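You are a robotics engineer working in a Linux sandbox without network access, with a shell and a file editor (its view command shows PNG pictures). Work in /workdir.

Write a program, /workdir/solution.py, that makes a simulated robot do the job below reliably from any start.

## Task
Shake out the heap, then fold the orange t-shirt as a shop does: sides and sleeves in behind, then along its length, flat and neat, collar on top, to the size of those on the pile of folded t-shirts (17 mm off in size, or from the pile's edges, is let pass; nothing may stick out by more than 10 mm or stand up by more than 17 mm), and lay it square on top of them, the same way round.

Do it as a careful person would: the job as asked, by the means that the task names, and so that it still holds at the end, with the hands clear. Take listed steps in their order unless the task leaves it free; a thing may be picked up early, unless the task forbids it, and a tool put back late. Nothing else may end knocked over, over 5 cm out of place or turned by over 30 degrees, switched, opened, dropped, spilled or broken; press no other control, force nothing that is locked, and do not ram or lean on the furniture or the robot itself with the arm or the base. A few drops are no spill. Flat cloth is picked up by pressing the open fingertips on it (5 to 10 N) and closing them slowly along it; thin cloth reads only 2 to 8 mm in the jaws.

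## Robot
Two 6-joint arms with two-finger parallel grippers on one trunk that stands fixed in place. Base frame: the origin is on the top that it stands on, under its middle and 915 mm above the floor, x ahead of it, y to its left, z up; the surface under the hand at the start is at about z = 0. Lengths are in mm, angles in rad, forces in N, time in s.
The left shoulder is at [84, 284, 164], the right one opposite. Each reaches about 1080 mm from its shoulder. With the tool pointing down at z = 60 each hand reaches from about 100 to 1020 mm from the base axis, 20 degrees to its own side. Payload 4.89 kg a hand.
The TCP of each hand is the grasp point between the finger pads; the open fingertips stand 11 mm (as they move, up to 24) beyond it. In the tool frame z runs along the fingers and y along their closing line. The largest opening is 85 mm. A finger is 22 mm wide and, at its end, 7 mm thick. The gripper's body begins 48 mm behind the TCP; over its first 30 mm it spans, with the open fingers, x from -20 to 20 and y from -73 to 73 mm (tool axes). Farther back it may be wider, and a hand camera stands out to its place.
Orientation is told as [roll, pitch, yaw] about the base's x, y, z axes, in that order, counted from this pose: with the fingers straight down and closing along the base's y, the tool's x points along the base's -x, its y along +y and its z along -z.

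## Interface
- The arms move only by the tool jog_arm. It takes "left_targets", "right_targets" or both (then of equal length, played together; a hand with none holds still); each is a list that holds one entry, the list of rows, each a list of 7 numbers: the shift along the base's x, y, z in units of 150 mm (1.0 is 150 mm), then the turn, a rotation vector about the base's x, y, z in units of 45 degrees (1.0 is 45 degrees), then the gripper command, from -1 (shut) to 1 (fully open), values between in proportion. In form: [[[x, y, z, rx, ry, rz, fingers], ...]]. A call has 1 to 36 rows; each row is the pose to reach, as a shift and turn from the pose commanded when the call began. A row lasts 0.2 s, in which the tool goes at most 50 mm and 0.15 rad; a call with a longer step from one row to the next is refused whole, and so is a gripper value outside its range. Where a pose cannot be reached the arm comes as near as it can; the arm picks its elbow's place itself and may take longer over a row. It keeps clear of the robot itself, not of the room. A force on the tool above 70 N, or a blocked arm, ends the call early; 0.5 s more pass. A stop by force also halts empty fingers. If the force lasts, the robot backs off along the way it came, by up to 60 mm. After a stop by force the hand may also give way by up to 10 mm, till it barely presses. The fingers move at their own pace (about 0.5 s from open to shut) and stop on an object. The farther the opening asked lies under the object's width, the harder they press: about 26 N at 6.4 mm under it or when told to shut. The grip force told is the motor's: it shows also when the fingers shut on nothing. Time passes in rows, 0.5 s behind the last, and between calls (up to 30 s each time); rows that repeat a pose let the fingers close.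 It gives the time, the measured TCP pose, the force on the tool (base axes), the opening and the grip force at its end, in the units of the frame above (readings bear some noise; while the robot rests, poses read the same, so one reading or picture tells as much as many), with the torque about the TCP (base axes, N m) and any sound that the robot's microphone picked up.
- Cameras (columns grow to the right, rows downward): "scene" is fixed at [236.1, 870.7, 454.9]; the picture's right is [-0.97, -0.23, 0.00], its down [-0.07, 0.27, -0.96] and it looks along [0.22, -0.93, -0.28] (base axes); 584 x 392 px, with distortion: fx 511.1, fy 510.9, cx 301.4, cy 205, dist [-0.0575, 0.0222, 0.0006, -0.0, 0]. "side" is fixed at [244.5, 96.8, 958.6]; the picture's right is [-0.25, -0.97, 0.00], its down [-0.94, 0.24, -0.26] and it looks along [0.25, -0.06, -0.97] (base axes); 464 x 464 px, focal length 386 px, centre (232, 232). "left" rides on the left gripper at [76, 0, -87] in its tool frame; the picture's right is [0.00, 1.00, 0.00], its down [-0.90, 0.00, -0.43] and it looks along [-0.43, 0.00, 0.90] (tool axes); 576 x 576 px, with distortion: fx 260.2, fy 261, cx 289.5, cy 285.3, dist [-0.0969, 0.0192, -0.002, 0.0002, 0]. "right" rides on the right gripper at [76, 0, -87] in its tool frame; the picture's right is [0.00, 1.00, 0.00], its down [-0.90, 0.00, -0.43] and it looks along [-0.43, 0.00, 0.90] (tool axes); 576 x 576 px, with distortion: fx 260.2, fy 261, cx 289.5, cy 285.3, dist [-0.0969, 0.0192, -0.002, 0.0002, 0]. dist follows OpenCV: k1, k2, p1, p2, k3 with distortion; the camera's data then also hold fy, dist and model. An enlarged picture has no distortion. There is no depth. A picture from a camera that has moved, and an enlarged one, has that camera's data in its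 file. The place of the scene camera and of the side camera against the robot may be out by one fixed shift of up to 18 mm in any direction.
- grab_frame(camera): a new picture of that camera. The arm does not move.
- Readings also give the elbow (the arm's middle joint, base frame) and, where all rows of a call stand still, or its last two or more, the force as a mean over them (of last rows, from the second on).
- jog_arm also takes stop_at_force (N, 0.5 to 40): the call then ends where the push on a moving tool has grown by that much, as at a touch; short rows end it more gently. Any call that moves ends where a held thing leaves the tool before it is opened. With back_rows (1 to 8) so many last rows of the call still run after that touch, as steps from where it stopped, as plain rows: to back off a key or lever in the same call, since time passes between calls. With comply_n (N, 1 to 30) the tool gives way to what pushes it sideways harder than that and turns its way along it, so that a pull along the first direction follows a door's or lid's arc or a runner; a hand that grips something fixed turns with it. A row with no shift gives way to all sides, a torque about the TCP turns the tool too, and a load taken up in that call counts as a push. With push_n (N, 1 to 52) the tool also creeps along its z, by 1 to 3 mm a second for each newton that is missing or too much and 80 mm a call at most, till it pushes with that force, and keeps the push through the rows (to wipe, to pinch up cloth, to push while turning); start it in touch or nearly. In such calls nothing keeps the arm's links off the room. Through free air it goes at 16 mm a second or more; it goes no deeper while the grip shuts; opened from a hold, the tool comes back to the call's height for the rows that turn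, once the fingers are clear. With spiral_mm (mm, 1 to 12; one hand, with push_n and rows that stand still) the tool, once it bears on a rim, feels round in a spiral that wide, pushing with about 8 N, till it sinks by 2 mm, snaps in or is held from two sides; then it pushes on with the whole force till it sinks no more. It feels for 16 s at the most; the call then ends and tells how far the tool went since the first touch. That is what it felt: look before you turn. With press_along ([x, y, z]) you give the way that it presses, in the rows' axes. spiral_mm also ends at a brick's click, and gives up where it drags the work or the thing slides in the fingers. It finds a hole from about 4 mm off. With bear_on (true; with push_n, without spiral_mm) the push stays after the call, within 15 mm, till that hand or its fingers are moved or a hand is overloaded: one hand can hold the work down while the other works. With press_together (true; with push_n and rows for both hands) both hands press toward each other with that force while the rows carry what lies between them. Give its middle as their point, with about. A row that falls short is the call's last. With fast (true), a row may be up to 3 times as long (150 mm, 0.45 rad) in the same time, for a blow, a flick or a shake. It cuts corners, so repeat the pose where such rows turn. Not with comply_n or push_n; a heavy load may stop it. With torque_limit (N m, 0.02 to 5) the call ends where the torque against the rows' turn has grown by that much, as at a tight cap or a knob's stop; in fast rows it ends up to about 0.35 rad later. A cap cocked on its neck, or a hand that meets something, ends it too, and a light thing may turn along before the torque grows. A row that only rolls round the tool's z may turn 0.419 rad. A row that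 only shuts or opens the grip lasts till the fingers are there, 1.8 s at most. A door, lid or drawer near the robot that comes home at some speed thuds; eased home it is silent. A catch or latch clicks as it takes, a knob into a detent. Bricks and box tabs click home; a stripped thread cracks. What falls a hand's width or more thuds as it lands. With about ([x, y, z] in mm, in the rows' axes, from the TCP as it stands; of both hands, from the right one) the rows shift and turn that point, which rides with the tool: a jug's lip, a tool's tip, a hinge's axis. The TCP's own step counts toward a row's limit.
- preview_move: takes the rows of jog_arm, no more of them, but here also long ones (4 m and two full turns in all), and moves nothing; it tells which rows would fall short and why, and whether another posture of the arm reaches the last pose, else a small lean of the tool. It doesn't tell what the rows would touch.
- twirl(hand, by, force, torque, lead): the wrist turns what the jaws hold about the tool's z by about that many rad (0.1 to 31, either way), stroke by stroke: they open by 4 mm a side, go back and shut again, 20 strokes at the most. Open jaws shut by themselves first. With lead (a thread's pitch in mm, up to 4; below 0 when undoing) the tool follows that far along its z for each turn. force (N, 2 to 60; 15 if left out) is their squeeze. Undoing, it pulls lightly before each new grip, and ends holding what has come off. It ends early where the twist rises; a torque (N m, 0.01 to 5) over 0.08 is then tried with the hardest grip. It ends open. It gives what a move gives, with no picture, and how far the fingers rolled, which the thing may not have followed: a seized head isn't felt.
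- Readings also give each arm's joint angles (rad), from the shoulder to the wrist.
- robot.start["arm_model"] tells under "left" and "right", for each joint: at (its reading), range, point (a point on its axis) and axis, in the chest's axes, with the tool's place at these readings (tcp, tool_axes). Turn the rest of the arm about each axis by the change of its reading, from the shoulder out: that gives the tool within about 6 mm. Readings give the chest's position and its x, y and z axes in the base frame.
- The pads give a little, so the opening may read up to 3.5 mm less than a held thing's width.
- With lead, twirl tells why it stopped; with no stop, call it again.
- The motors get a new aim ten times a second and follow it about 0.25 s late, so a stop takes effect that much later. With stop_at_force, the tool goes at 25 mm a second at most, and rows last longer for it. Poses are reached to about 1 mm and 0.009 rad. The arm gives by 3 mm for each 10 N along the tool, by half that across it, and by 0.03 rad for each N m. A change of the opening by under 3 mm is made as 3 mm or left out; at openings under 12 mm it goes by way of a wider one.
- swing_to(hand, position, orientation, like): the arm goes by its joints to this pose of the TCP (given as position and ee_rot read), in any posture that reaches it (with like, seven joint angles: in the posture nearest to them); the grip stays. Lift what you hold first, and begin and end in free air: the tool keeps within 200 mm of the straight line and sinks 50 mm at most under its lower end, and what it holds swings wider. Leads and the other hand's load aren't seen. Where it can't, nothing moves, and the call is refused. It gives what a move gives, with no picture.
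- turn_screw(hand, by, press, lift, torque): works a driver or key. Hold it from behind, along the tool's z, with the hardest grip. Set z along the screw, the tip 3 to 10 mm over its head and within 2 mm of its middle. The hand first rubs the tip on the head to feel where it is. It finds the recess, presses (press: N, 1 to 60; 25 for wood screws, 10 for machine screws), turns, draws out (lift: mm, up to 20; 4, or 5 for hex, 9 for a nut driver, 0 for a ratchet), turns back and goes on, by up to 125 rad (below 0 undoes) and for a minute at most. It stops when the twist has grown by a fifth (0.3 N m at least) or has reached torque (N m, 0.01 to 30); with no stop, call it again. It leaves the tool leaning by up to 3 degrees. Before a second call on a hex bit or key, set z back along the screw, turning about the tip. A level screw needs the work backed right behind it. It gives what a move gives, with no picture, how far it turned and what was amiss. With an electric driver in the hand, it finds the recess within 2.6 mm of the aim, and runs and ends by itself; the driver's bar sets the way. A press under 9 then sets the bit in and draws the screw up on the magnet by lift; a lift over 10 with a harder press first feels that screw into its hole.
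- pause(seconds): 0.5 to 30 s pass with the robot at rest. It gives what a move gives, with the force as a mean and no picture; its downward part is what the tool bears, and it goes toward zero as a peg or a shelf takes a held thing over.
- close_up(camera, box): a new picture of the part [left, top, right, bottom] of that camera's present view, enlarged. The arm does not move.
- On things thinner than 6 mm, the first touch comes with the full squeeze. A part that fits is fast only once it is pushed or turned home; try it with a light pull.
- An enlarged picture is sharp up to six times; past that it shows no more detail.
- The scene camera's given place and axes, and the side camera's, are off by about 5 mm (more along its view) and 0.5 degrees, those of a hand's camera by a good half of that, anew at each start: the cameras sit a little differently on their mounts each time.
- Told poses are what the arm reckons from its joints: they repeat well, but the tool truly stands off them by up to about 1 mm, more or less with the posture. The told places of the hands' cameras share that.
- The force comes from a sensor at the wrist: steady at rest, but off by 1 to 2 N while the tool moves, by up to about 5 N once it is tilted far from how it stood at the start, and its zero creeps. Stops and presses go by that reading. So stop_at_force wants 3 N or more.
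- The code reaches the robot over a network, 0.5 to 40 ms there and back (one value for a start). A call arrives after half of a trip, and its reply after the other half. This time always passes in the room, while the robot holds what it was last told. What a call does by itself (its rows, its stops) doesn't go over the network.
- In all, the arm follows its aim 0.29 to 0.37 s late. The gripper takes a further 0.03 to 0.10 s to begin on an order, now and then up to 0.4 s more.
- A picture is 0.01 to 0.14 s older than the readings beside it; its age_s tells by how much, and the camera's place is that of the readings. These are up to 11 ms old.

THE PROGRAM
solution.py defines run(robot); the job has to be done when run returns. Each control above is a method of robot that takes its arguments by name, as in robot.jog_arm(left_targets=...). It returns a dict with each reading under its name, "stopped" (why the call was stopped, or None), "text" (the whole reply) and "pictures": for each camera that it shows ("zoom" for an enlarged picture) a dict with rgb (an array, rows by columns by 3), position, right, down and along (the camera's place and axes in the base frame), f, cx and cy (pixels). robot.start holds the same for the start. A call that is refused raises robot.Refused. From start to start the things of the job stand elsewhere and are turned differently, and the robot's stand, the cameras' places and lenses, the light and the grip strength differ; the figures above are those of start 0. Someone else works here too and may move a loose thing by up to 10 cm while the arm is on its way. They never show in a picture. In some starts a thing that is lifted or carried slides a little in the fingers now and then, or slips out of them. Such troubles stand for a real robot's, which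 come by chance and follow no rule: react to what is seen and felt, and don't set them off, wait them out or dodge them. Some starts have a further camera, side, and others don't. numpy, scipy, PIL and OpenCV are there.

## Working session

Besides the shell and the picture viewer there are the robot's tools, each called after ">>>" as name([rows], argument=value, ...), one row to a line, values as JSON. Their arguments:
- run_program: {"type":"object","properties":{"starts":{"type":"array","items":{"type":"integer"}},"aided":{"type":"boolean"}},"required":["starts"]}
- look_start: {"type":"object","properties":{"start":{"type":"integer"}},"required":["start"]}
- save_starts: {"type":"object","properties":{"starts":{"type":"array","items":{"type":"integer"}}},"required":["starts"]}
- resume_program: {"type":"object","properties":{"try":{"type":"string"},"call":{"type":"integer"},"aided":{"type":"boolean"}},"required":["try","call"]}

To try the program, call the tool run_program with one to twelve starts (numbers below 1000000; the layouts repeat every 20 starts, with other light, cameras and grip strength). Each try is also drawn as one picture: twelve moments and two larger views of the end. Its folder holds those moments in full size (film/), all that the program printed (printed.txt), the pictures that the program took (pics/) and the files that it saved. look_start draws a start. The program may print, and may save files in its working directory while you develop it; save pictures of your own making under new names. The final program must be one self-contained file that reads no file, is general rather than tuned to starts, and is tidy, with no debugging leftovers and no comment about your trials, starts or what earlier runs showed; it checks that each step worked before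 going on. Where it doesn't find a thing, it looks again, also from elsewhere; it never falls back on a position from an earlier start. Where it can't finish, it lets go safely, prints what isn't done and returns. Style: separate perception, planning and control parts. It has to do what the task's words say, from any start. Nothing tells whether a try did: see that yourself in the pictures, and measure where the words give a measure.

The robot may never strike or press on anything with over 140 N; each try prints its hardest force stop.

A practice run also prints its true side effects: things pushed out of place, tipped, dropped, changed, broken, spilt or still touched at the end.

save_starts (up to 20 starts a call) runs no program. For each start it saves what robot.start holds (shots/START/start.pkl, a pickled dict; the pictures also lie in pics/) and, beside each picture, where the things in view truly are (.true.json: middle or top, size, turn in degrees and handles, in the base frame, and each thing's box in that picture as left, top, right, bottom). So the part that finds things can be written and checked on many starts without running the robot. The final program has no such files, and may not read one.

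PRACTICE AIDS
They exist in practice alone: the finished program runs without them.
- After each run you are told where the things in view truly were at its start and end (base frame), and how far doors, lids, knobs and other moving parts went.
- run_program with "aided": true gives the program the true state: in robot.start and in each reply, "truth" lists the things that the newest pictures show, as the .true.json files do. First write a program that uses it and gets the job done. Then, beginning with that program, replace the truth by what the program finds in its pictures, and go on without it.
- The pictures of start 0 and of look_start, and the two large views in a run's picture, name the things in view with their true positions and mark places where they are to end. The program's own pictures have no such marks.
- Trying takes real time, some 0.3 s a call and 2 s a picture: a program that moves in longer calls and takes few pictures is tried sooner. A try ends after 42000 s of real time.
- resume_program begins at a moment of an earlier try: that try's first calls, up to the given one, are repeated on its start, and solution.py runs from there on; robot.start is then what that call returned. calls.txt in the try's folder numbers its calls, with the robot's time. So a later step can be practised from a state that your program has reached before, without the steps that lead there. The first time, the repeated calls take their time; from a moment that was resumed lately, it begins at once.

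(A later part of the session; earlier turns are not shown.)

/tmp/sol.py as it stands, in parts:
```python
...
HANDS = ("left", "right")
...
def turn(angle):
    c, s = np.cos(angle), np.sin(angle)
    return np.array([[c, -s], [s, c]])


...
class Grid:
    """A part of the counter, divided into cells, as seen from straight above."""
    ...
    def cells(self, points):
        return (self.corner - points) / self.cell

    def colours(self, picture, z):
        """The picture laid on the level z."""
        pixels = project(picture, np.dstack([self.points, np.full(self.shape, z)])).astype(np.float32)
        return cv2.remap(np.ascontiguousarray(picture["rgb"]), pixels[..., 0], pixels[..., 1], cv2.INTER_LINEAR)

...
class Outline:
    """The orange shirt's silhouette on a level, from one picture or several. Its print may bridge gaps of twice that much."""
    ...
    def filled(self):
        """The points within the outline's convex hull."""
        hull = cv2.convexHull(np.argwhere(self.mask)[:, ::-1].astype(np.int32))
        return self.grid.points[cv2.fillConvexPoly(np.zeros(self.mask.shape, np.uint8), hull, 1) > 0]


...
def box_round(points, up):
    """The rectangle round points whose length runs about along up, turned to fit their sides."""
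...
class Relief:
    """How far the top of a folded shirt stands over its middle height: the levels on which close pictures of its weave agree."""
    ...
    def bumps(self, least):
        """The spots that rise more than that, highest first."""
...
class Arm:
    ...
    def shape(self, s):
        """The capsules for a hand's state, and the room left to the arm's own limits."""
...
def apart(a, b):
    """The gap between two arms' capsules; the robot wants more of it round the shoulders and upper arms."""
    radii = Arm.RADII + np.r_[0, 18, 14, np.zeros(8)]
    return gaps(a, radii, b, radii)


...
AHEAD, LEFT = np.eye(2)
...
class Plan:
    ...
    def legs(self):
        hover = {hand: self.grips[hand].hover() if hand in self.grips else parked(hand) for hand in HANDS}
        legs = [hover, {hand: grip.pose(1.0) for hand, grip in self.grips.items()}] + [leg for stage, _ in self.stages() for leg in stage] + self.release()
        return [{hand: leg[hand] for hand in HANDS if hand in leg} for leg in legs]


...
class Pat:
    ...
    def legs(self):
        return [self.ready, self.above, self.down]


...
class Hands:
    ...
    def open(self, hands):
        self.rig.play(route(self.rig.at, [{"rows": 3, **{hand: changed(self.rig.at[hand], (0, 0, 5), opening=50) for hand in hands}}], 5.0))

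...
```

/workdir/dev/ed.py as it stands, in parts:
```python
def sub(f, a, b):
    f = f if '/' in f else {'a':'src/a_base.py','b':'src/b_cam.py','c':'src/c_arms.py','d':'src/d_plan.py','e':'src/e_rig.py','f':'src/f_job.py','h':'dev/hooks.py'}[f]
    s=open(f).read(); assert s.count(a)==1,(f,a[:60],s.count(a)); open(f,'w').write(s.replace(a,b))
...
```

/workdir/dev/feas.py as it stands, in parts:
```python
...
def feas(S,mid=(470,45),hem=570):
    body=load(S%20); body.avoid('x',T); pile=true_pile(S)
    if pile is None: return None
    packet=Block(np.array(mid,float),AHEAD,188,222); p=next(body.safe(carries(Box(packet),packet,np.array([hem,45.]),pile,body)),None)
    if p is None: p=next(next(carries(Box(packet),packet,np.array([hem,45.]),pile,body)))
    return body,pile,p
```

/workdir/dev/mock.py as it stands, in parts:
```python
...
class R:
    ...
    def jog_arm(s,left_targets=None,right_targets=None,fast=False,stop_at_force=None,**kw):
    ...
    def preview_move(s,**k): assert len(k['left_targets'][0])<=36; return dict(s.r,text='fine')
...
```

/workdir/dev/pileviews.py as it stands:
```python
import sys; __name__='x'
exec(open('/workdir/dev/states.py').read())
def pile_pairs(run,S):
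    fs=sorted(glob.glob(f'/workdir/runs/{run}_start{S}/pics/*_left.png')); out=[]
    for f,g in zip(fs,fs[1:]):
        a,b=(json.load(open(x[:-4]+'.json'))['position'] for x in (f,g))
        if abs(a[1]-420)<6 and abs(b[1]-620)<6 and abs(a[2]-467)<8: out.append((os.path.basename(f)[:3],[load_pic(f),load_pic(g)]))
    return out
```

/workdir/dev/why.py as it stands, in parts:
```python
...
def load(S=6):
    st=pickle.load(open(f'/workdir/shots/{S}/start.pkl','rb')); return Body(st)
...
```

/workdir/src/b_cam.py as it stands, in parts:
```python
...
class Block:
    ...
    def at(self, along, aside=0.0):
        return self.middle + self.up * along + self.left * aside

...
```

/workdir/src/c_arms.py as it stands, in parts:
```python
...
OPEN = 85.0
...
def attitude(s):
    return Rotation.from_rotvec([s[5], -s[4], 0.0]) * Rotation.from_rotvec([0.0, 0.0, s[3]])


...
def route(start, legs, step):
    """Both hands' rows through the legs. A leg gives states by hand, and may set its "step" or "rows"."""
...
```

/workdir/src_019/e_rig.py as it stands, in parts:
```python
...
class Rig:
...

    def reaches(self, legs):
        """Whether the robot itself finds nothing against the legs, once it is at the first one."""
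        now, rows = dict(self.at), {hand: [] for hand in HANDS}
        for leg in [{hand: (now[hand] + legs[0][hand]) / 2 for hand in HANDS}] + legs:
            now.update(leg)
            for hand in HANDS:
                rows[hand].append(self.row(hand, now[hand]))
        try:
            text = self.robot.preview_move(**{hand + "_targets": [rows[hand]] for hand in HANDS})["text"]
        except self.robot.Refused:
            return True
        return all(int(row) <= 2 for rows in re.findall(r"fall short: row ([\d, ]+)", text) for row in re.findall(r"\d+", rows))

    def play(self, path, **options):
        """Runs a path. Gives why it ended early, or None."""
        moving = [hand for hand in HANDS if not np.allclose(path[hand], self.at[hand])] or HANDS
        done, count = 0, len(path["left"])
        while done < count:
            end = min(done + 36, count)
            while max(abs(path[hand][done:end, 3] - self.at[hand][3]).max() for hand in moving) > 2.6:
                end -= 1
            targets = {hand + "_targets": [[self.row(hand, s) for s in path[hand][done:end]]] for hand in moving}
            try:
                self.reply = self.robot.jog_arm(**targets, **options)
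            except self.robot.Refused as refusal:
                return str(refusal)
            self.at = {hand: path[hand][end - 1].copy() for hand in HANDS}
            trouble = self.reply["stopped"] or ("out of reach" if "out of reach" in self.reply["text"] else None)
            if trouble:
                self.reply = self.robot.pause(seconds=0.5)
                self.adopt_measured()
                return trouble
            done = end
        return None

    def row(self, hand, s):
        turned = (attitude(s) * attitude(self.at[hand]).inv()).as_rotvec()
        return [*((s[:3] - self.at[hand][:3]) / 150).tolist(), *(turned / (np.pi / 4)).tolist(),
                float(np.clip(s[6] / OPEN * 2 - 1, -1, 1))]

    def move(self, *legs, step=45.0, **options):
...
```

```bash
cd /workdir && cat dev/hooks.py dev/cfg.py dev/mock.py dev/feas.py dev/feasall.py dev/replan.py
```

```text
import os, time, pickle
_T0 = time.time()
def log(*a):
    with open("log.txt", "a") as f: print(*a, file=f)
def _start():
    import re
    m = re.search(r"start(\d+)", os.getcwd())
    return int(m[1]) if m else 0
START = _start()
TRUTH = {}
def truth_of(r):
    t = r.get("truth")
    if t:
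        for o in (t["things"] if isinstance(t, dict) else t): TRUTH[o["name"]] = o
def say(rig, tag=""):
    r = rig.reply
    log(f"[{tag}] t={r['clock']:.1f} real={time.time()-_T0:.0f}", *[f"{h[0].upper()} {np.round(r[h + '_position']).astype(int).tolist()} F{r[h + '_ft_force']} w{r[h + '_width']}" for h in HANDS])
def tell():
    o = TRUTH.get("orange t-shirt")
    if o: log("    truth", np.array(o["own_corners"]).astype(int).tolist(), "neck", o["neck"], "open", o["lies_open"], "top", o["top_z"], "hull", np.array(o["corners"]).astype(int).tolist())
class Spy:
    def __init__(s, robot): s._r, s.n = robot, 0; truth_of(robot.start)
    def __getattr__(s, k):
        v = getattr(s._r, k)
        if k in ("start", "Refused"): return v
        def f(**kw):
            s.n += 1
            r = v(**kw); truth_of(r)
            bad = [l for l in r["text"].splitlines() if "reach" in l or "sound" in l or "short" in l]
            bad = [b for b in bad if "every row is in reach" not in b]
            if r.get("stopped") or bad: log("    !!", s.n, k[:7], r.get('clock'), (r.get("stopped") or "")[:150], *[b[:170] for b in bad])
            return r
        return f
def zoom(rig, cam, point, half, name):
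    pic = rig.robot.start["pictures"].get(cam) if cam in ("scene", "side") else None
    pic = pic or rig.robot.grab_frame(camera=cam)["pictures"][cam]
    u, v = project(pic, np.array(point, float)); r = half * pic["f"] / np.linalg.norm(np.array(point) - pic["position"])
    H, W = pic["rgb"].shape[:2]
    box = [int(max(0, u - r)), int(max(0, v - r)), int(min(W, u + r)), int(min(H, v + r))]
    try: cv2.imwrite(name + ".png", rig.robot.close_up(camera=cam, box=box)["pictures"]["zoom"]["rgb"][:, :, ::-1])
    except rig.robot.Refused as e: log("zoom refused", e)
_N = [0]
def snap(o, lay=None, marks=(), text="", rings=()):
    _N[0] += 1
    im = cv2.resize(o.rgb[:, :, ::-1], None, fx=1.5, fy=1.5, interpolation=cv2.INTER_CUBIC)
    px = lambda P: tuple(np.rint((o.grid.cells(np.asarray(P, float))[::-1] + 0.5) * 1.5 - 0.5).astype(int).tolist())
    for p in o.edge[::2]: cv2.circle(im, px(p), 0, (255, 255, 255), -1)
    if lay is not None:
        for u, p in zip(EDGE[::2], lay.place(EDGE)[::2]): cv2.circle(im, px(p), 1, (255, 0, 0) if u[1] < -430 else (0, 160, 0) if u[1] > -45 else (0, 0, 0), -1)
    for p in marks: cv2.circle(im, px(p), 5, (0, 255, 255), 1)
    for b in rings: cv2.polylines(im, [np.array([px(b.at(a * b.length / 2, s * b.width / 2)) for a, s in ((1, 1), (1, -1), (-1, -1), (-1, 1))])], True, (255, 255, 0), 1)
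    text = f"s{START} v{_N[0]} {text}"
    cv2.putText(im, text, (4, im.shape[0] - 8), 0, 0.6, (0, 0, 0), 3); cv2.putText(im, text, (4, im.shape[0] - 8), 0, 0.6, (0, 255, 255), 1)
    cv2.imwrite(f"v{_N[0]:02d}.png", im); log(f"  v{_N[0]}", text); tell()
def load_pic(path):
    import json
    p = json.load(open(path[:-4] + ".json")); p["rgb"] = cv2.imread(path)[:, :, ::-1].copy()
    return p


def wrap_fn(owner, name, before=None, after=None):
    old = owner[name] if isinstance(owner, dict) else getattr(owner, name)
    def new(*a, **k):
        if before: before(*a, **k)
        r = old(*a, **k)
        if after: after(r, *a, **k)
        return r
    if isinstance(owner, dict): owner[name] = new
    else: setattr(owner, name, new)
LAST = dict(o=None, lay=None, text="", stage=0, n=0, pats=0, redo=0)
def _outline(r, o, pictures, grid, z=3.0): o.rgb = grid.colours(pictures[-1], z); LAST.update(o=o, lay=None, text="")
wrap_fn(Outline, "__init__", after=_outline)
def _lay(lay, o, *a):
    off = abs(o.depth(lay.flat(EDGE)))
    LAST.update(lay=lay, text=f"m{lay.matched:.0f} b{off[BODY_EDGE].max():.0f} f{o.shows_front:d}")
wrap_fn(globals(), "read_lay", after=_lay)
def _side(o, lay, side, half):
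    LAST.update(lay=lay, text=LAST["text"] + f" side {side} {half:.0f}")
    log("    sides", *[[round(sd * lay.own(o.rim(lay.flat((0, v)), sd * lay.across))[0]) for v in np.arange(-415, -50, 70)] for sd in (1, -1)])
wrap_fn(globals(), "side_folds", before=_side)
def _widths(o, b): return [round(float((o.rim(b.at(a * b.length), b.left) - o.rim(b.at(a * b.length), -b.left)) @ b.left)) for a in np.linspace(-0.45, 0.35, 6)]
def _strip(o, b, length): LAST.update(text=f"strip {b.width:.0f} x {b.length:.0f} r{ragged(o, b):.0f}", rings=[b]); log("    widths", _widths(o, b))
wrap_fn(globals(), "length_folds", before=_strip)
def _shape(job, o, b, pile):
    text = f"{b.width:.0f} x {b.length:.0f} r{ragged(o, b):.0f} d{shoulder_drop(o, b):.0f}"
    if o.grid is BESIDE:
        snap(o, None, [], f"laid {text} o{overhangs(o, pile).round().astype(int).tolist()} {np.degrees(heading(b.up) - heading(pile.up)):.0f}".replace(", ", ","), [b, pile]); log("    piles", piles())
        P = scan(job.rig, [*pile.middle, 55], "laid")
        job.rig.travel({"left": state((420, 250), 300, -np.pi / 2, lean=(0, 0.5))}); zoom(job.rig, "left", [*pile.middle, 45], 150, f"laid_side{LAST['n']}")
        if LAST["pats"]: pats(job, P, o, pile)
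        if LAST["redo"]: LAST["redo"] -= 1; raise Setback("forced redo")
    else:
        snap(o, None, [], "packet " + text, [b]); scan(job.rig, [*b.middle, 13], "packet"); LAST["o"] = None
wrap_fn(Job, "check_shape", before=_shape)
def _chosen(plan, job, groups):
    body = job.body
    if plan is None: log("    no plan"); return
    LAST.update(stage=0); t = type(plan).__name__
    if isinstance(plan, Relay): t = f"h{plan.hang:.0f} {np.degrees(plan.spin):.0f} {plan.drag.round().astype(int)}"
    if isinstance(plan, Carry): log("    leans", [np.degrees(np.r_[plan.path[k]["left"][4:6], plan.path[k]["right"][4:6]]).round().astype(int).tolist() for k in (4, 7, 11, -1)], "hang", round(plan.hang), "open", [round(g.opening) for g in plan.grips.values()], plan.grips["left"].slants)
    log("    room", round(body.room(plan)), {h: round(np.degrees(g.yaw)) for h, g in plan.grips.items()})
    if LAST["o"] is not None and not isinstance(plan, Carry): snap(LAST["o"], LAST["lay"], [g.anchor for g in plan.grips.values()], LAST["text"] + " " + t, LAST.pop("rings", ()))
wrap_fn(Job, "choose", after=_chosen)
wrap_fn(Rig, "reaches", after=lambda ok, *a: ok or log("    preview refuses"))
def scan(rig, middle, name, half=150):
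    out = []; LAST["n"] += 1
    for dx, dy in ((0, -70), (0, 70), (-100, 0)):
        rig.travel({"left": state((max(middle[0] + 130, 440) + dx, middle[1] + dy), 340 + middle[2]), "right": parked("right")})
        out.append(dict(rig.close_up("left", np.array(middle, float), 1.15 * half)))
    o = TRUTH.get("orange t-shirt", {})
    pickle.dump((middle, out, o.get("top_z")), open(f"{name}{LAST['n']}.pkl", "wb")); log("    scan", name, LAST["n"]); tell()
    return out
def sweep(pictures, grid, levels):
    blur = lambda a, s: cv2.GaussianBlur(a, (0, 0), s); scores = []
    for z in levels:
        vs = []
        for p in pictures:
            v = np.log(grid.colours(p, z).sum(-1, dtype=np.float32) + 10); v = blur(v, 0.8) - blur(v, 3.0); vs.append(v / np.sqrt(blur(v * v, 3.0) + 1e-5))
        scores.append(blur(np.min([blur(a * b, 2.0) for a, b in itertools.combinations(vs, 2)], 0), 2.5))
    s = np.array(scores); return np.asarray(levels)[s.argmax(0)], s.max(0)
def relief(P, g, levels, inside):
    z, c = sweep(P, g, levels); z = ndi.median_filter(z, 5)
    lab, _ = ndi.label(ndi.binary_opening(inside & (c > 0.3) & (ndi.morphological_gradient(z, 3) <= 3.1), np.ones((3, 3))))
    return np.where((lab > 0) & (np.bincount(lab.ravel()) > 500)[lab], z, 0)
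def pats(job, P, o, pile):
    g = Grid(pile.middle[0] + np.array([-140, 140]), pile.middle[1] + np.array([-140, 140]), 1.0)
    z = relief(P, g, np.arange(42, 104, 1.5), o.depth(g.points) > 10); rig = job.rig
    for k in range(LAST["pats"]):
        spot = g.points[np.unravel_index(np.argmax(z), z.shape)]; h = z.max(); z[np.linalg.norm(g.points - spot, axis=-1) < 45] = 0
        down = [fingertips(np.r_[spot, 47], yaw, lean, 20.0) for lean in ((0, 0), (-0.3, 0), (-0.6, 0)) for yaw in (0.0, -1.5)]
        down = [s for s in down if job.body.arms["left"].shape(s)[1] > 20]
        if not down: log("    pat unreachable", spot.round()); continue
        up = changed(down[0], (0, 0, 50)); rig.travel({"left": up}); rig.move({"left": changed(up, (0, 0, -25))})
        rig.move({"left": down[0]}, step=5.0, stop_at_force=8.0); say(rig, "pat"); rig.move({"left": up}); rig.travel({"left": state((440, 500), 395)}); rig.picture("left")
        log("    pat", spot.round(), h); tell()
    scan(rig, [*pile.middle, 55], "patted"); log("    piles", piles())
wrap_fn(Setback, "__init__", before=lambda s, *a: log("SETBACK", *a))
wrap_fn(Job, "pinch", after=lambda r, job, *a: say(job.rig, "pinched"))
wrap_fn(Job, "touch_down", after=lambda r, job, *a: any(r.values()) and log("    lifts", r))
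wrap_fn(Grip, "firmer", before=lambda g: log("SETBACK-retry grip"))
def _near(r, pic, grid, spot, out):
    LAST["n"] += 1; im = pic["rgb"][:, :, ::-1].copy(); b = Block(spot, out, 0, 0)
    cv2.polylines(im, [project(pic, np.array([[*b.at(a, s), 3] for a, s in ((35, 35), (35, -35), (-60, -35), (-60, 35))])).astype(np.int32)], True, (0, 0, 255) if r else (0, 255, 0), 2)
    cv2.imwrite(f"near{LAST['n']:02d}.png", im); log("SETBACK-near" if r else "    clear", LAST["n"]); tell()
wrap_fn(globals(), "cloth_near", after=_near)
def _stage(r, job, plan, *a):
    LAST["stage"] += 1; say(job.rig, "hold")
wrap_fn(Job, "run_stage", after=_stage)
def _pile(p, job):
    log("pile", p.middle.round(), np.degrees(heading(p.up)).round(1), round(p.width), round(p.length), p.top, piles())
def piles(): return [(o["centre"], o["yaw"] + 90, o["tilt"]) for k, o in TRUTH.items() if k.startswith("folded")]
wrap_fn(Job, "find_pile", after=_pile)
_run = run
def run(robot):
    try: _run(Spy(robot)); log("END")
    except Exception:
        import traceback
        log(traceback.format_exc()); print("error")


_L = [23, 32, 34, 37, 38, 39, 20, 25, 31, 27, 22, 36]
_K = _L.index(START) if START in _L else START % 12
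TIME = -1.0
LAST.update(pats=3)
# dry run without physics: the drawn shirt follows the plans ideally.  usage: mock.py start [angle] [front]
import sys,os,pickle,numpy as np,cv2,json,glob,time
S=int(sys.argv[1]); D=f'/tmp/mock_start{S}'
os.makedirs(D,exist_ok=True); os.chdir(D); os.system(f'rm -f {D}/*')
exec(compile(open('/workdir/solution.py').read(),'solution.py','exec'))
Rot=Rotation
st=pickle.load(open(f'/workdir/shots/{S%20}/start.pkl','rb'))
for cam in ('side','scene','left'):
    b=[o for o in json.load(open(f'/workdir/shots/{S%20}/pics/000_{cam}.true.json'))['things'] if 'blue' in o['name']]
    if b: break
PILE=Block(np.array(b[0]['centre'][:2]),turn(np.radians(b[0]['yaw']+90))[:,0],178,220)
FINE=np.array([(u,v) for u in np.arange(-258,259,2.) for v in np.arange(-438,3,2.) if cv2.pointPolygonTest(PATTERN.astype(np.float32),(u,v),False)>=0])
INK=(abs(FINE[:,0])<60)&(abs(FINE[:,1]+172)<40)
W=dict(P=(FINE-[0,-218])*[0.35,0.45]+[345,80],front=False,n=0)
def render(pos):
    im=np.zeros((800,1400,3),np.uint8); im[:]=(220,170,110)
    def px(P,z): k=(pos[2]-0)/(pos[2]-z); P=(P-pos[:2])*k; return np.stack([700-P[:,1],400-P[:,0]],1).astype(np.int32)
    cv2.fillPoly(im,[px(np.array([PILE.at(a,s) for a,s in ((-110,89),(-110,-89),(90,-89),(110,-50),(98,0),(110,50),(90,89))]),32)],(95,110,130))
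    for p in px(W['P'],W.get('z',3)): cv2.circle(im,tuple(p.tolist()),2,(200,90,35),-1)
    if W['front']:
        for p in px(W['P'][INK],3): cv2.circle(im,tuple(p.tolist()),2,(60,70,80),-1)
    return dict(rgb=im,position=pos,right=np.array([0,-1,0.]),down=np.array([-1,0,0.]),along=np.array([0,0,-1.]),f=pos[2],cx=700,cy=400)
class R:
    class Refused(Exception): pass
    def __init__(s): s.start=st; s.r=dict(st,text='',stopped=None); s.n=0
    def jog_arm(s,left_targets=None,right_targets=None,fast=False,stop_at_force=None,**kw):
        s.n+=1; r=dict(s.r,stopped='touch' if stop_at_force==3 else None)
        for h,t in (('left',left_targets),('right',right_targets)):
            if t is None: continue
            a=np.vstack([np.zeros(7),t[0]]); assert len(a)<=37 and np.isfinite(a).all() and abs(a[:,6]).max()<=1
            assert np.linalg.norm(np.diff(a[:,:3],axis=0),axis=1).max()*150<=(150 if fast else 50),('long',s.n)
            q=Rot.from_rotvec(a[:,3:6]*np.pi/4); assert (q[1:]*q[:-1].inv()).magnitude().max()<=(0.45 if fast else 0.15),('turn',s.n)
            p=np.array(r[h+'_position'])+a[-1,:3]*150
            if stop_at_force==3 and p[2]<66: p[2]=66
            r[h+'_position']=list(p); r[h+'_ee_rot']=list((q[-1]*Rot.from_euler('xyz',r[h+'_ee_rot'])).as_euler('xyz')); r[h+'_width']=max(2,(a[-1,6]+1)*42.5); n=len(a)-1
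        r['clock']+=n*0.2+0.5; s.r=r; return r
    def preview_move(s,**k): assert len(k['left_targets'][0])<=36; return dict(s.r,text='fine')
    def pause(s,seconds): s.r=dict(s.r,stopped=None); return s.r
    def grab_frame(s,camera): return dict(s.r,pictures={camera:render(np.array(s.r.get(camera+'_position',[300,300,900.]))+[0,0,87])})
zoom=scan=tips=pats=lambda *a:None
def effect(r,self,plan,*a):
    if isinstance(plan,Carry) and LAST['stage']==1: W['Q']=W['P']; W['P']=W['P']-[150,0]
    if LAST['stage']!=len(list(plan.stages())): return
    if isinstance(plan,Carry): W['P']=W['Q']
    if isinstance(plan,Dangle): W['z']=3
    if isinstance(plan,Dangle): W['P']=np.c_[330+FINE[:,0]*0.25,plan.end[1]+SIDE[plan.hand]*(FINE[:,1]*1.1+20)]
    elif isinstance(plan,Relay):
        if plan.stroke or plan.hang!=320:
            hem=plan.hang>410; up=plan.drag*(-1 if hem else 1); v=-416 if hem else plan.hang-436
            over=(turn(plan.spin)@plan.grips['left'].out)@plan.drag<0
            W['P']=plan.end+np.outer(FINE[:,1]-v,up)+np.outer(FINE[:,0],-normal(up)); W['front']=bool(W['front'])!=bool(over)
        else:
            l=Lay(np.radians(float(sys.argv[2])) if len(sys.argv)>2 else -2.2,(0,0)); l.shift=np.array([310,40])-l.flat((0,-215))+np.array([0,0])
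            W['P']=Lay(l.angle,l.shift,((-AHEAD,-255),) ).place(FINE); W['front']=len(sys.argv)>3
    elif isinstance(plan,Fold):
        plan.level=plan.through@plan.out; W['P']=W['P']-np.clip(2*(W['P']@plan.out-plan.level+5),0,None)[:,None]*plan.out+np.clip(W['P']@plan.out-plan.level+5,0,10)[:,None]*plan.out
    else:
        d=W['P']-plan.packet.middle; W['P']=PILE.middle+np.outer(d@plan.packet.up,PILE.up)+np.outer(d@plan.packet.left,PILE.left); W['z']=47
wrap_fn(Job,'run_stage',after=effect)
r=R(); t=time.time(); run(r); print('clock',round(r.r['clock']),'calls',r.n,'cpu',round(time.time()-t))
os.system(r"grep -v '^\[' log.txt | grep -v '!!' | cut -c1-170")
exec(open('/workdir/dev/pileviews.py').read())
n,P=pile_pairs('017',28)[0]; T8=things_round(find_pile(P,BESIDE),P,BESIDE)
n,P=pile_pairs('016',0)[0]; T=np.vstack([T8,things_round(find_pile(P,BESIDE),P,BESIDE)])[::2]
def true_pile(S):
    K={3:(285,518,-84),12:(303,535,-83),14:(259,518,-82),19:(294,524,-115)}
    if S in K: return Block(np.array(K[S][:2],float),turn(np.radians(K[S][2]+90))[:,0],189,229,42)
    for cam in ('side','scene','left'):
        try: b=[o for o in json.load(open(f'/workdir/shots/{S%20}/pics/000_{cam}.true.json'))['things'] if 'blue' in o['name']]
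        except FileNotFoundError: continue
        if b: return Block(np.array(b[0]['centre'][:2]),turn(np.radians(b[0]['yaw']+90))[:,0],189,229,42)
class Box:
    def __init__(s,b): s.b=b
    def depth(s,P):
        al,asd=s.b.own(np.asarray(P,float)); return np.minimum(s.b.length/2-16-al,s.b.width/2-abs(asd))
    rim=Outline.rim
def feas(S,mid=(470,45),hem=570):
    body=load(S%20); body.avoid('x',T); pile=true_pile(S)
    if pile is None: return None
    packet=Block(np.array(mid,float),AHEAD,188,222); p=next(body.safe(carries(Box(packet),packet,np.array([hem,45.]),pile,body)),None)
    if p is None: p=next(next(carries(Box(packet),packet,np.array([hem,45.]),pile,body)))
    return body,pile,p
import sys; A=list(map(int,sys.argv[1:])) or range(20)
exec(open('/workdir/dev/feas.py').read())
import time
for S in A:
    t=time.time(); body,pile,p=feas(S); L=p.legs()
    lag=min(apart(body.arms['left'].shape(a['left'])[0],body.arms['right'].shape(b['right'])[0]) for x,y in zip(L,L[1:]) for a,b in ((x,y),(y,x)))
    print(S,pile.middle,round(np.degrees(heading(pile.up))),'room',round(body.room(p)),'lag',round(lag),'open',round(p.grips['left'].opening),[np.degrees(np.r_[p.path[k]["left"][4:6], p.path[k]["right"][4:6]]).round().astype(int).tolist() for k in (7,-1)],why(body,p)[1][:30],round(time.time()-t),flush=True)
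exec(open('/workdir/dev/pileviews.py').read())
import re
def setup(run,S):
    body=load(S%20); PP=pile_pairs(run,S); n,P=PP[1]; pile=find_pile(P,BESIDE); pile.top=42.0
    body.avoid('b',things_round(pile,P,BESIDE)); LL=[(k,p) for k,p in looks(run,S) if k<int(n)]
    o0=Outline(LL[0][1],COUNTER); body.avoid('c',things_on(AROUND,LL[0][1],o0))
    os_=Outline(LL[-2][1],COUNTER,6.0); strip=box_round(os_.points,-AHEAD); hem=hem_line(os_,strip)
    o=Outline(LL[-1][1],COUNTER,13.0); packet=box_round(o.filled(),-strip.up)
    return body,o,packet,hem,pile
def pairs(body,leg):
    P={h:body.arms[h].shape(leg[h])[0] for h in HANDS}
    return np.array([[gaps(P['left'][a:a+1],Arm.RADII[a:a+1],P['right'][b:b+1],Arm.RADII[b:b+1]) for b in range(11)] for a in range(11)])
def low(G,n=3): return [(tuple(map(int,np.unravel_index(k,G.shape))),round(G.ravel()[k])) for k in np.argsort(G.ravel())[:n]]
```

```bash
cd /workdir && cat src/*.py > /tmp/sol.py && cat > dev/feaslag.py <<'E'
import sys; A=list(map(int,sys.argv[1:])) or range(20)
exec(open('/workdir/dev/feas.py').read())
for S in A:
    body,pile,p=feas(S); L=p.legs()
    sh=[{h:body.arms[h].shape(x[h])[0] for h in HANDS} for x in L]
    print(S,' '.join(f"{i}:{apart(sh[i]['left'],sh[i]['right']):.0f}/{apart(sh[i]['left'],sh[i-1]['right']):.0f}/{apart(sh[i-1]['left'],sh[i]['right']):.0f}" for i in range(1,len(L)) if min(apart(sh[i]['left'],sh[i-1]['right']),apart(sh[i-1]['left'],sh[i]['right']))<20),flush=True)
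E
python3 dev/feaslag.py 0 1 8 16 19 3
```

```text
0 8:137/278/13 9:92/180/-5
1 7:28/5/88 8:71/265/-24 9:69/163/-38 21:28/17/20
8 8:81/283/-5 9:45/163/-39 22:23/34/19
16 8:135/289/13 9:65/165/-16 15:27/13/44
19 8:93/213/16 9:64/168/15 10:64/67/19 11:34/64/17 22:27/19/43
3 8:138/281/17 9:87/170/-7 15:30/20/39
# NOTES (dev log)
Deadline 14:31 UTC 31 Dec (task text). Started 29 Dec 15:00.
```

```bash
cd /workdir && cat dev/ed.py && python3 - <<'E'
exec(open('/workdir/dev/ed.py').read())
s=open('src/e_rig.py').read()
a=s.index('    def reaches(self, legs):'); b=s.index('    def play(self')
s=s[:a]+'''    def reaches(self, legs):
        """Whether the robot itself finds nothing against the legs, once it is at the first one."""
        path, lead = route(legs[0], legs, 55.0), 5
        for first in range(0, len(path["left"]), 30):
            states = {hand: [*np.linspace(self.at[hand], path[hand][first], lead)[1:], *path[hand][first:first + 31]] for hand in HANDS}
            with contextlib.suppress(self.robot.Refused):
                text = self.robot.preview_move(**self.targets(states))["text"]
                if any(int(row) > lead for rows in re.findall(r"fall short: row ([\\d, ]+)", text) for row in re.findall(r"\\d+", rows)):
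                    return False
        return True

'''+s[b:]
s=s.replace('''            targets = {hand + "_targets": [[self.row(hand, s) for s in path[hand][done:end]]] for hand in moving}
            try:
                self.reply = self.robot.jog_arm(**targets, **options)
''','''            try:
                self.reply = self.robot.jog_arm(**self.targets({hand: path[hand][done:end] for hand in moving}), **options)
''')
s=s.replace('''    def row(self, hand, s):
        turned = (attitude(s) * attitude(self.at[hand]).inv()).as_rotvec()
        return [*((s[:3] - self.at[hand][:3]) / 150).tolist(), *(turned / (np.pi / 4)).tolist(),
                float(np.clip(s[6] / OPEN * 2 - 1, -1, 1))]
''','''    def targets(self, states):
        """States, by hand, as the rows that the robot takes."""
        def row(s, origin):
            turned = (attitude(s) * attitude(origin).inv()).as_rotvec()
            return np.r_[(s[:3] - origin[:3]) / 150, turned / (np.pi / 4), np.clip(s[6] / OPEN * 2 - 1, -1, 1)].tolist()

        return {hand + "_targets": [[row(s, self.at[hand]) for s in states[hand]]] for hand in states}
''')
open('src/e_rig.py','w').write(s)
E
grep -n "\.row(" src/*.py dev/hooks.py; cat dev/rel3.py; ls runs/019_start*/*.pkl | head -50
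```

```text
def sub(f, a, b):
    f = f if '/' in f else {'a':'src/a_base.py','b':'src/b_cam.py','c':'src/c_arms.py','d':'src/d_plan.py','e':'src/e_rig.py','f':'src/f_job.py','h':'dev/hooks.py'}[f]
    s=open(f).read(); assert s.count(a)==1,(f,a[:60],s.count(a)); open(f,'w').write(s.replace(a,b))
def between(f, a, b, new):
    f = f if '/' in f else {'a':'src/a_base.py','b':'src/b_cam.py','c':'src/c_arms.py','d':'src/d_plan.py','e':'src/e_rig.py','f':'src/f_job.py','h':'dev/hooks.py'}[f]
    s=open(f).read(); i=s.index(a); j=s.index(b,i+1) if b else len(s); open(f,'w').write(s[:i]+new+s[j:])
import sys,glob,pickle,re,time
args=sys.argv[1:]; __name__='x'
exec(open('/tmp/sol.py').read())
_h=open('/workdir/dev/hooks.py').read(); exec(_h[_h.index('def sweep'):_h.index('def pats')])
def tile(f):
    m,P,top=pickle.load(open(f,'rb')); g=Grid(m[0]+np.array([-140,140]),m[1]+np.array([-140,140]),1.0); base=42 if m[2]>30 else 0
    t=time.time(); o=Outline(P,g,base+15.0); zz=relief(P,g,base+np.arange(1.5,62,1.5),o.depths>6); ok=zz>0
    im=cv2.applyColorMap(np.clip((zz-base)*5,0,255).astype(np.uint8),cv2.COLORMAP_TURBO); im[~ok]=0
    tag=re.sub(r'.*start','s',f)[:-4]+f' T{top} m{zz.max():.0f} md{np.median(zz[ok]):.0f}'
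    print(tag); cv2.putText(im,tag,(2,12),0,0.42,(255,255,255)); return np.vstack([g.colours(P[2],base+20)[:,:,::-1],im])
if args:
    ims=[tile(f) for a in args[1:] for f in sorted(glob.glob(a))]; n=int(args[0])
    while len(ims)%n: ims.append(ims[0]*0)
    cv2.imwrite('/tmp/m.png',np.vstack([np.hstack(ims[i:i+n]) for i in range(0,len(ims),n)]))
runs/019_start20/laid4.pkl
runs/019_start20/packet1.pkl
runs/019_start20/patted5.pkl
runs/019_start22/laid4.pkl
runs/019_start22/packet1.pkl
runs/019_start22/patted5.pkl
runs/019_start23/laid4.pkl
runs/019_start23/packet1.pkl
runs/019_start23/patted5.pkl
runs/019_start25/laid4.pkl
runs/019_start25/packet1.pkl
runs/019_start27/laid4.pkl
runs/019_start27/packet1.pkl
runs/019_start27/patted5.pkl
runs/019_start31/laid4.pkl
runs/019_start31/packet1.pkl
runs/019_start32/laid4.pkl
runs/019_start32/packet1.pkl
runs/019_start32/patted5.pkl
runs/019_start34/laid4.pkl
runs/019_start34/packet1.pkl
runs/019_start34/patted5.pkl
runs/019_start36/packet1.pkl
runs/019_start37/laid4.pkl
runs/019_start37/packet1.pkl
runs/019_start37/patted5.pkl
runs/019_start38/laid4.pkl
runs/019_start38/packet1.pkl
runs/019_start38/patted5.pkl
runs/019_start39/packet1.pkl
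```

```bash
cd /workdir && cat src/*.py > /tmp/sol.py && cat > dev/rel4.py <<'E'
import sys,glob,pickle,re,time
args=sys.argv[1:]; __name__='x'
exec(open('/tmp/sol.py').read())
def tile(f):
    m,P,top=pickle.load(open(f,'rb')); g=Grid(m[0]+np.array([-140,140]),m[1]+np.array([-140,140]),1.0)
    o=Outline(P,g,57.0,0.0); b=box_round(o.filled(),AHEAD)
    for a in np.radians([-24,24]):
        c=box_round(o.filled(),turn(a)@AHEAD)
        if c.width*c.length<b.width*b.length: b=c
    t=time.time(); r=Relief(P,b,42.0); t=time.time()-t
    im=cv2.applyColorMap(np.clip(100+r.rise*8,0,255).astype(np.uint8),cv2.COLORMAP_TURBO); im[r.rise==0]//=2
    B=list(itertools.islice(r.bumps(5.0),5))
    for s in B: cv2.circle(im,tuple(np.rint(r.grid.cells(s)[::-1]).astype(int).tolist()),5,(255,255,255),1)
    tag=re.sub(r'.*start','s',f)[:-4]+f' T{top} rise{r.rise.max():.0f} sh{r.share:.2f}'
    print(tag,len(B),round(t,1)); cv2.putText(im,tag,(2,12),0,0.42,(255,255,255)); return np.vstack([r.grid.colours(P[2],62)[:,:,::-1],im])
ims=[tile(f) for a in args[1:] for f in sorted(glob.glob(a))]; n=int(args[0])
while len(ims)%n: ims.append(ims[0]*0)
cv2.imwrite('/tmp/m.png',np.vstack([np.hstack(ims[i:i+n]) for i in range(0,len(ims),n)]))
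E
python3 dev/rel4.py 6 'runs/019_start*/[lp]a[it]*.pkl' && python3 -c "
import cv2; im=cv2.imread('/tmp/m.png'); cv2.imwrite('/tmp/m.png',cv2.resize(im,None,fx=0.8,fy=0.8,interpolation=cv2.INTER_AREA))"
```

```text
s20/laid4 T75.0 rise9 sh0.82 4 1.1
s20/patted5 T71.0 rise10 sh0.84 5 0.8
s22/laid4 T81.0 rise15 sh0.76 5 0.8
s22/patted5 T75.0 rise12 sh0.79 4 0.8
s23/laid4 T90.0 rise21 sh0.82 5 0.8
s23/patted5 T80.0 rise10 sh0.82 5 0.8
s25/laid4 T78.0 rise15 sh0.86 5 0.8
s27/laid4 T76.0 rise12 sh0.86 5 0.8
s27/patted5 T73.0 rise10 sh0.86 5 0.9
s31/laid4 T93.0 rise27 sh0.83 5 0.7
s32/laid4 T83.0 rise15 sh0.84 5 0.7
s32/patted5 T75.0 rise12 sh0.85 5 0.8
s34/laid4 T82.0 rise16 sh0.75 5 0.6
s34/patted5 T78.0 rise15 sh0.76 5 0.7
s37/laid4 T76.0 rise14 sh0.83 5 0.7
s37/patted5 T71.0 rise9 sh0.86 4 0.6
s38/laid4 T89.0 rise22 sh0.81 5 0.8
s38/patted5 T83.0 rise18 sh0.83 5 0.7
```

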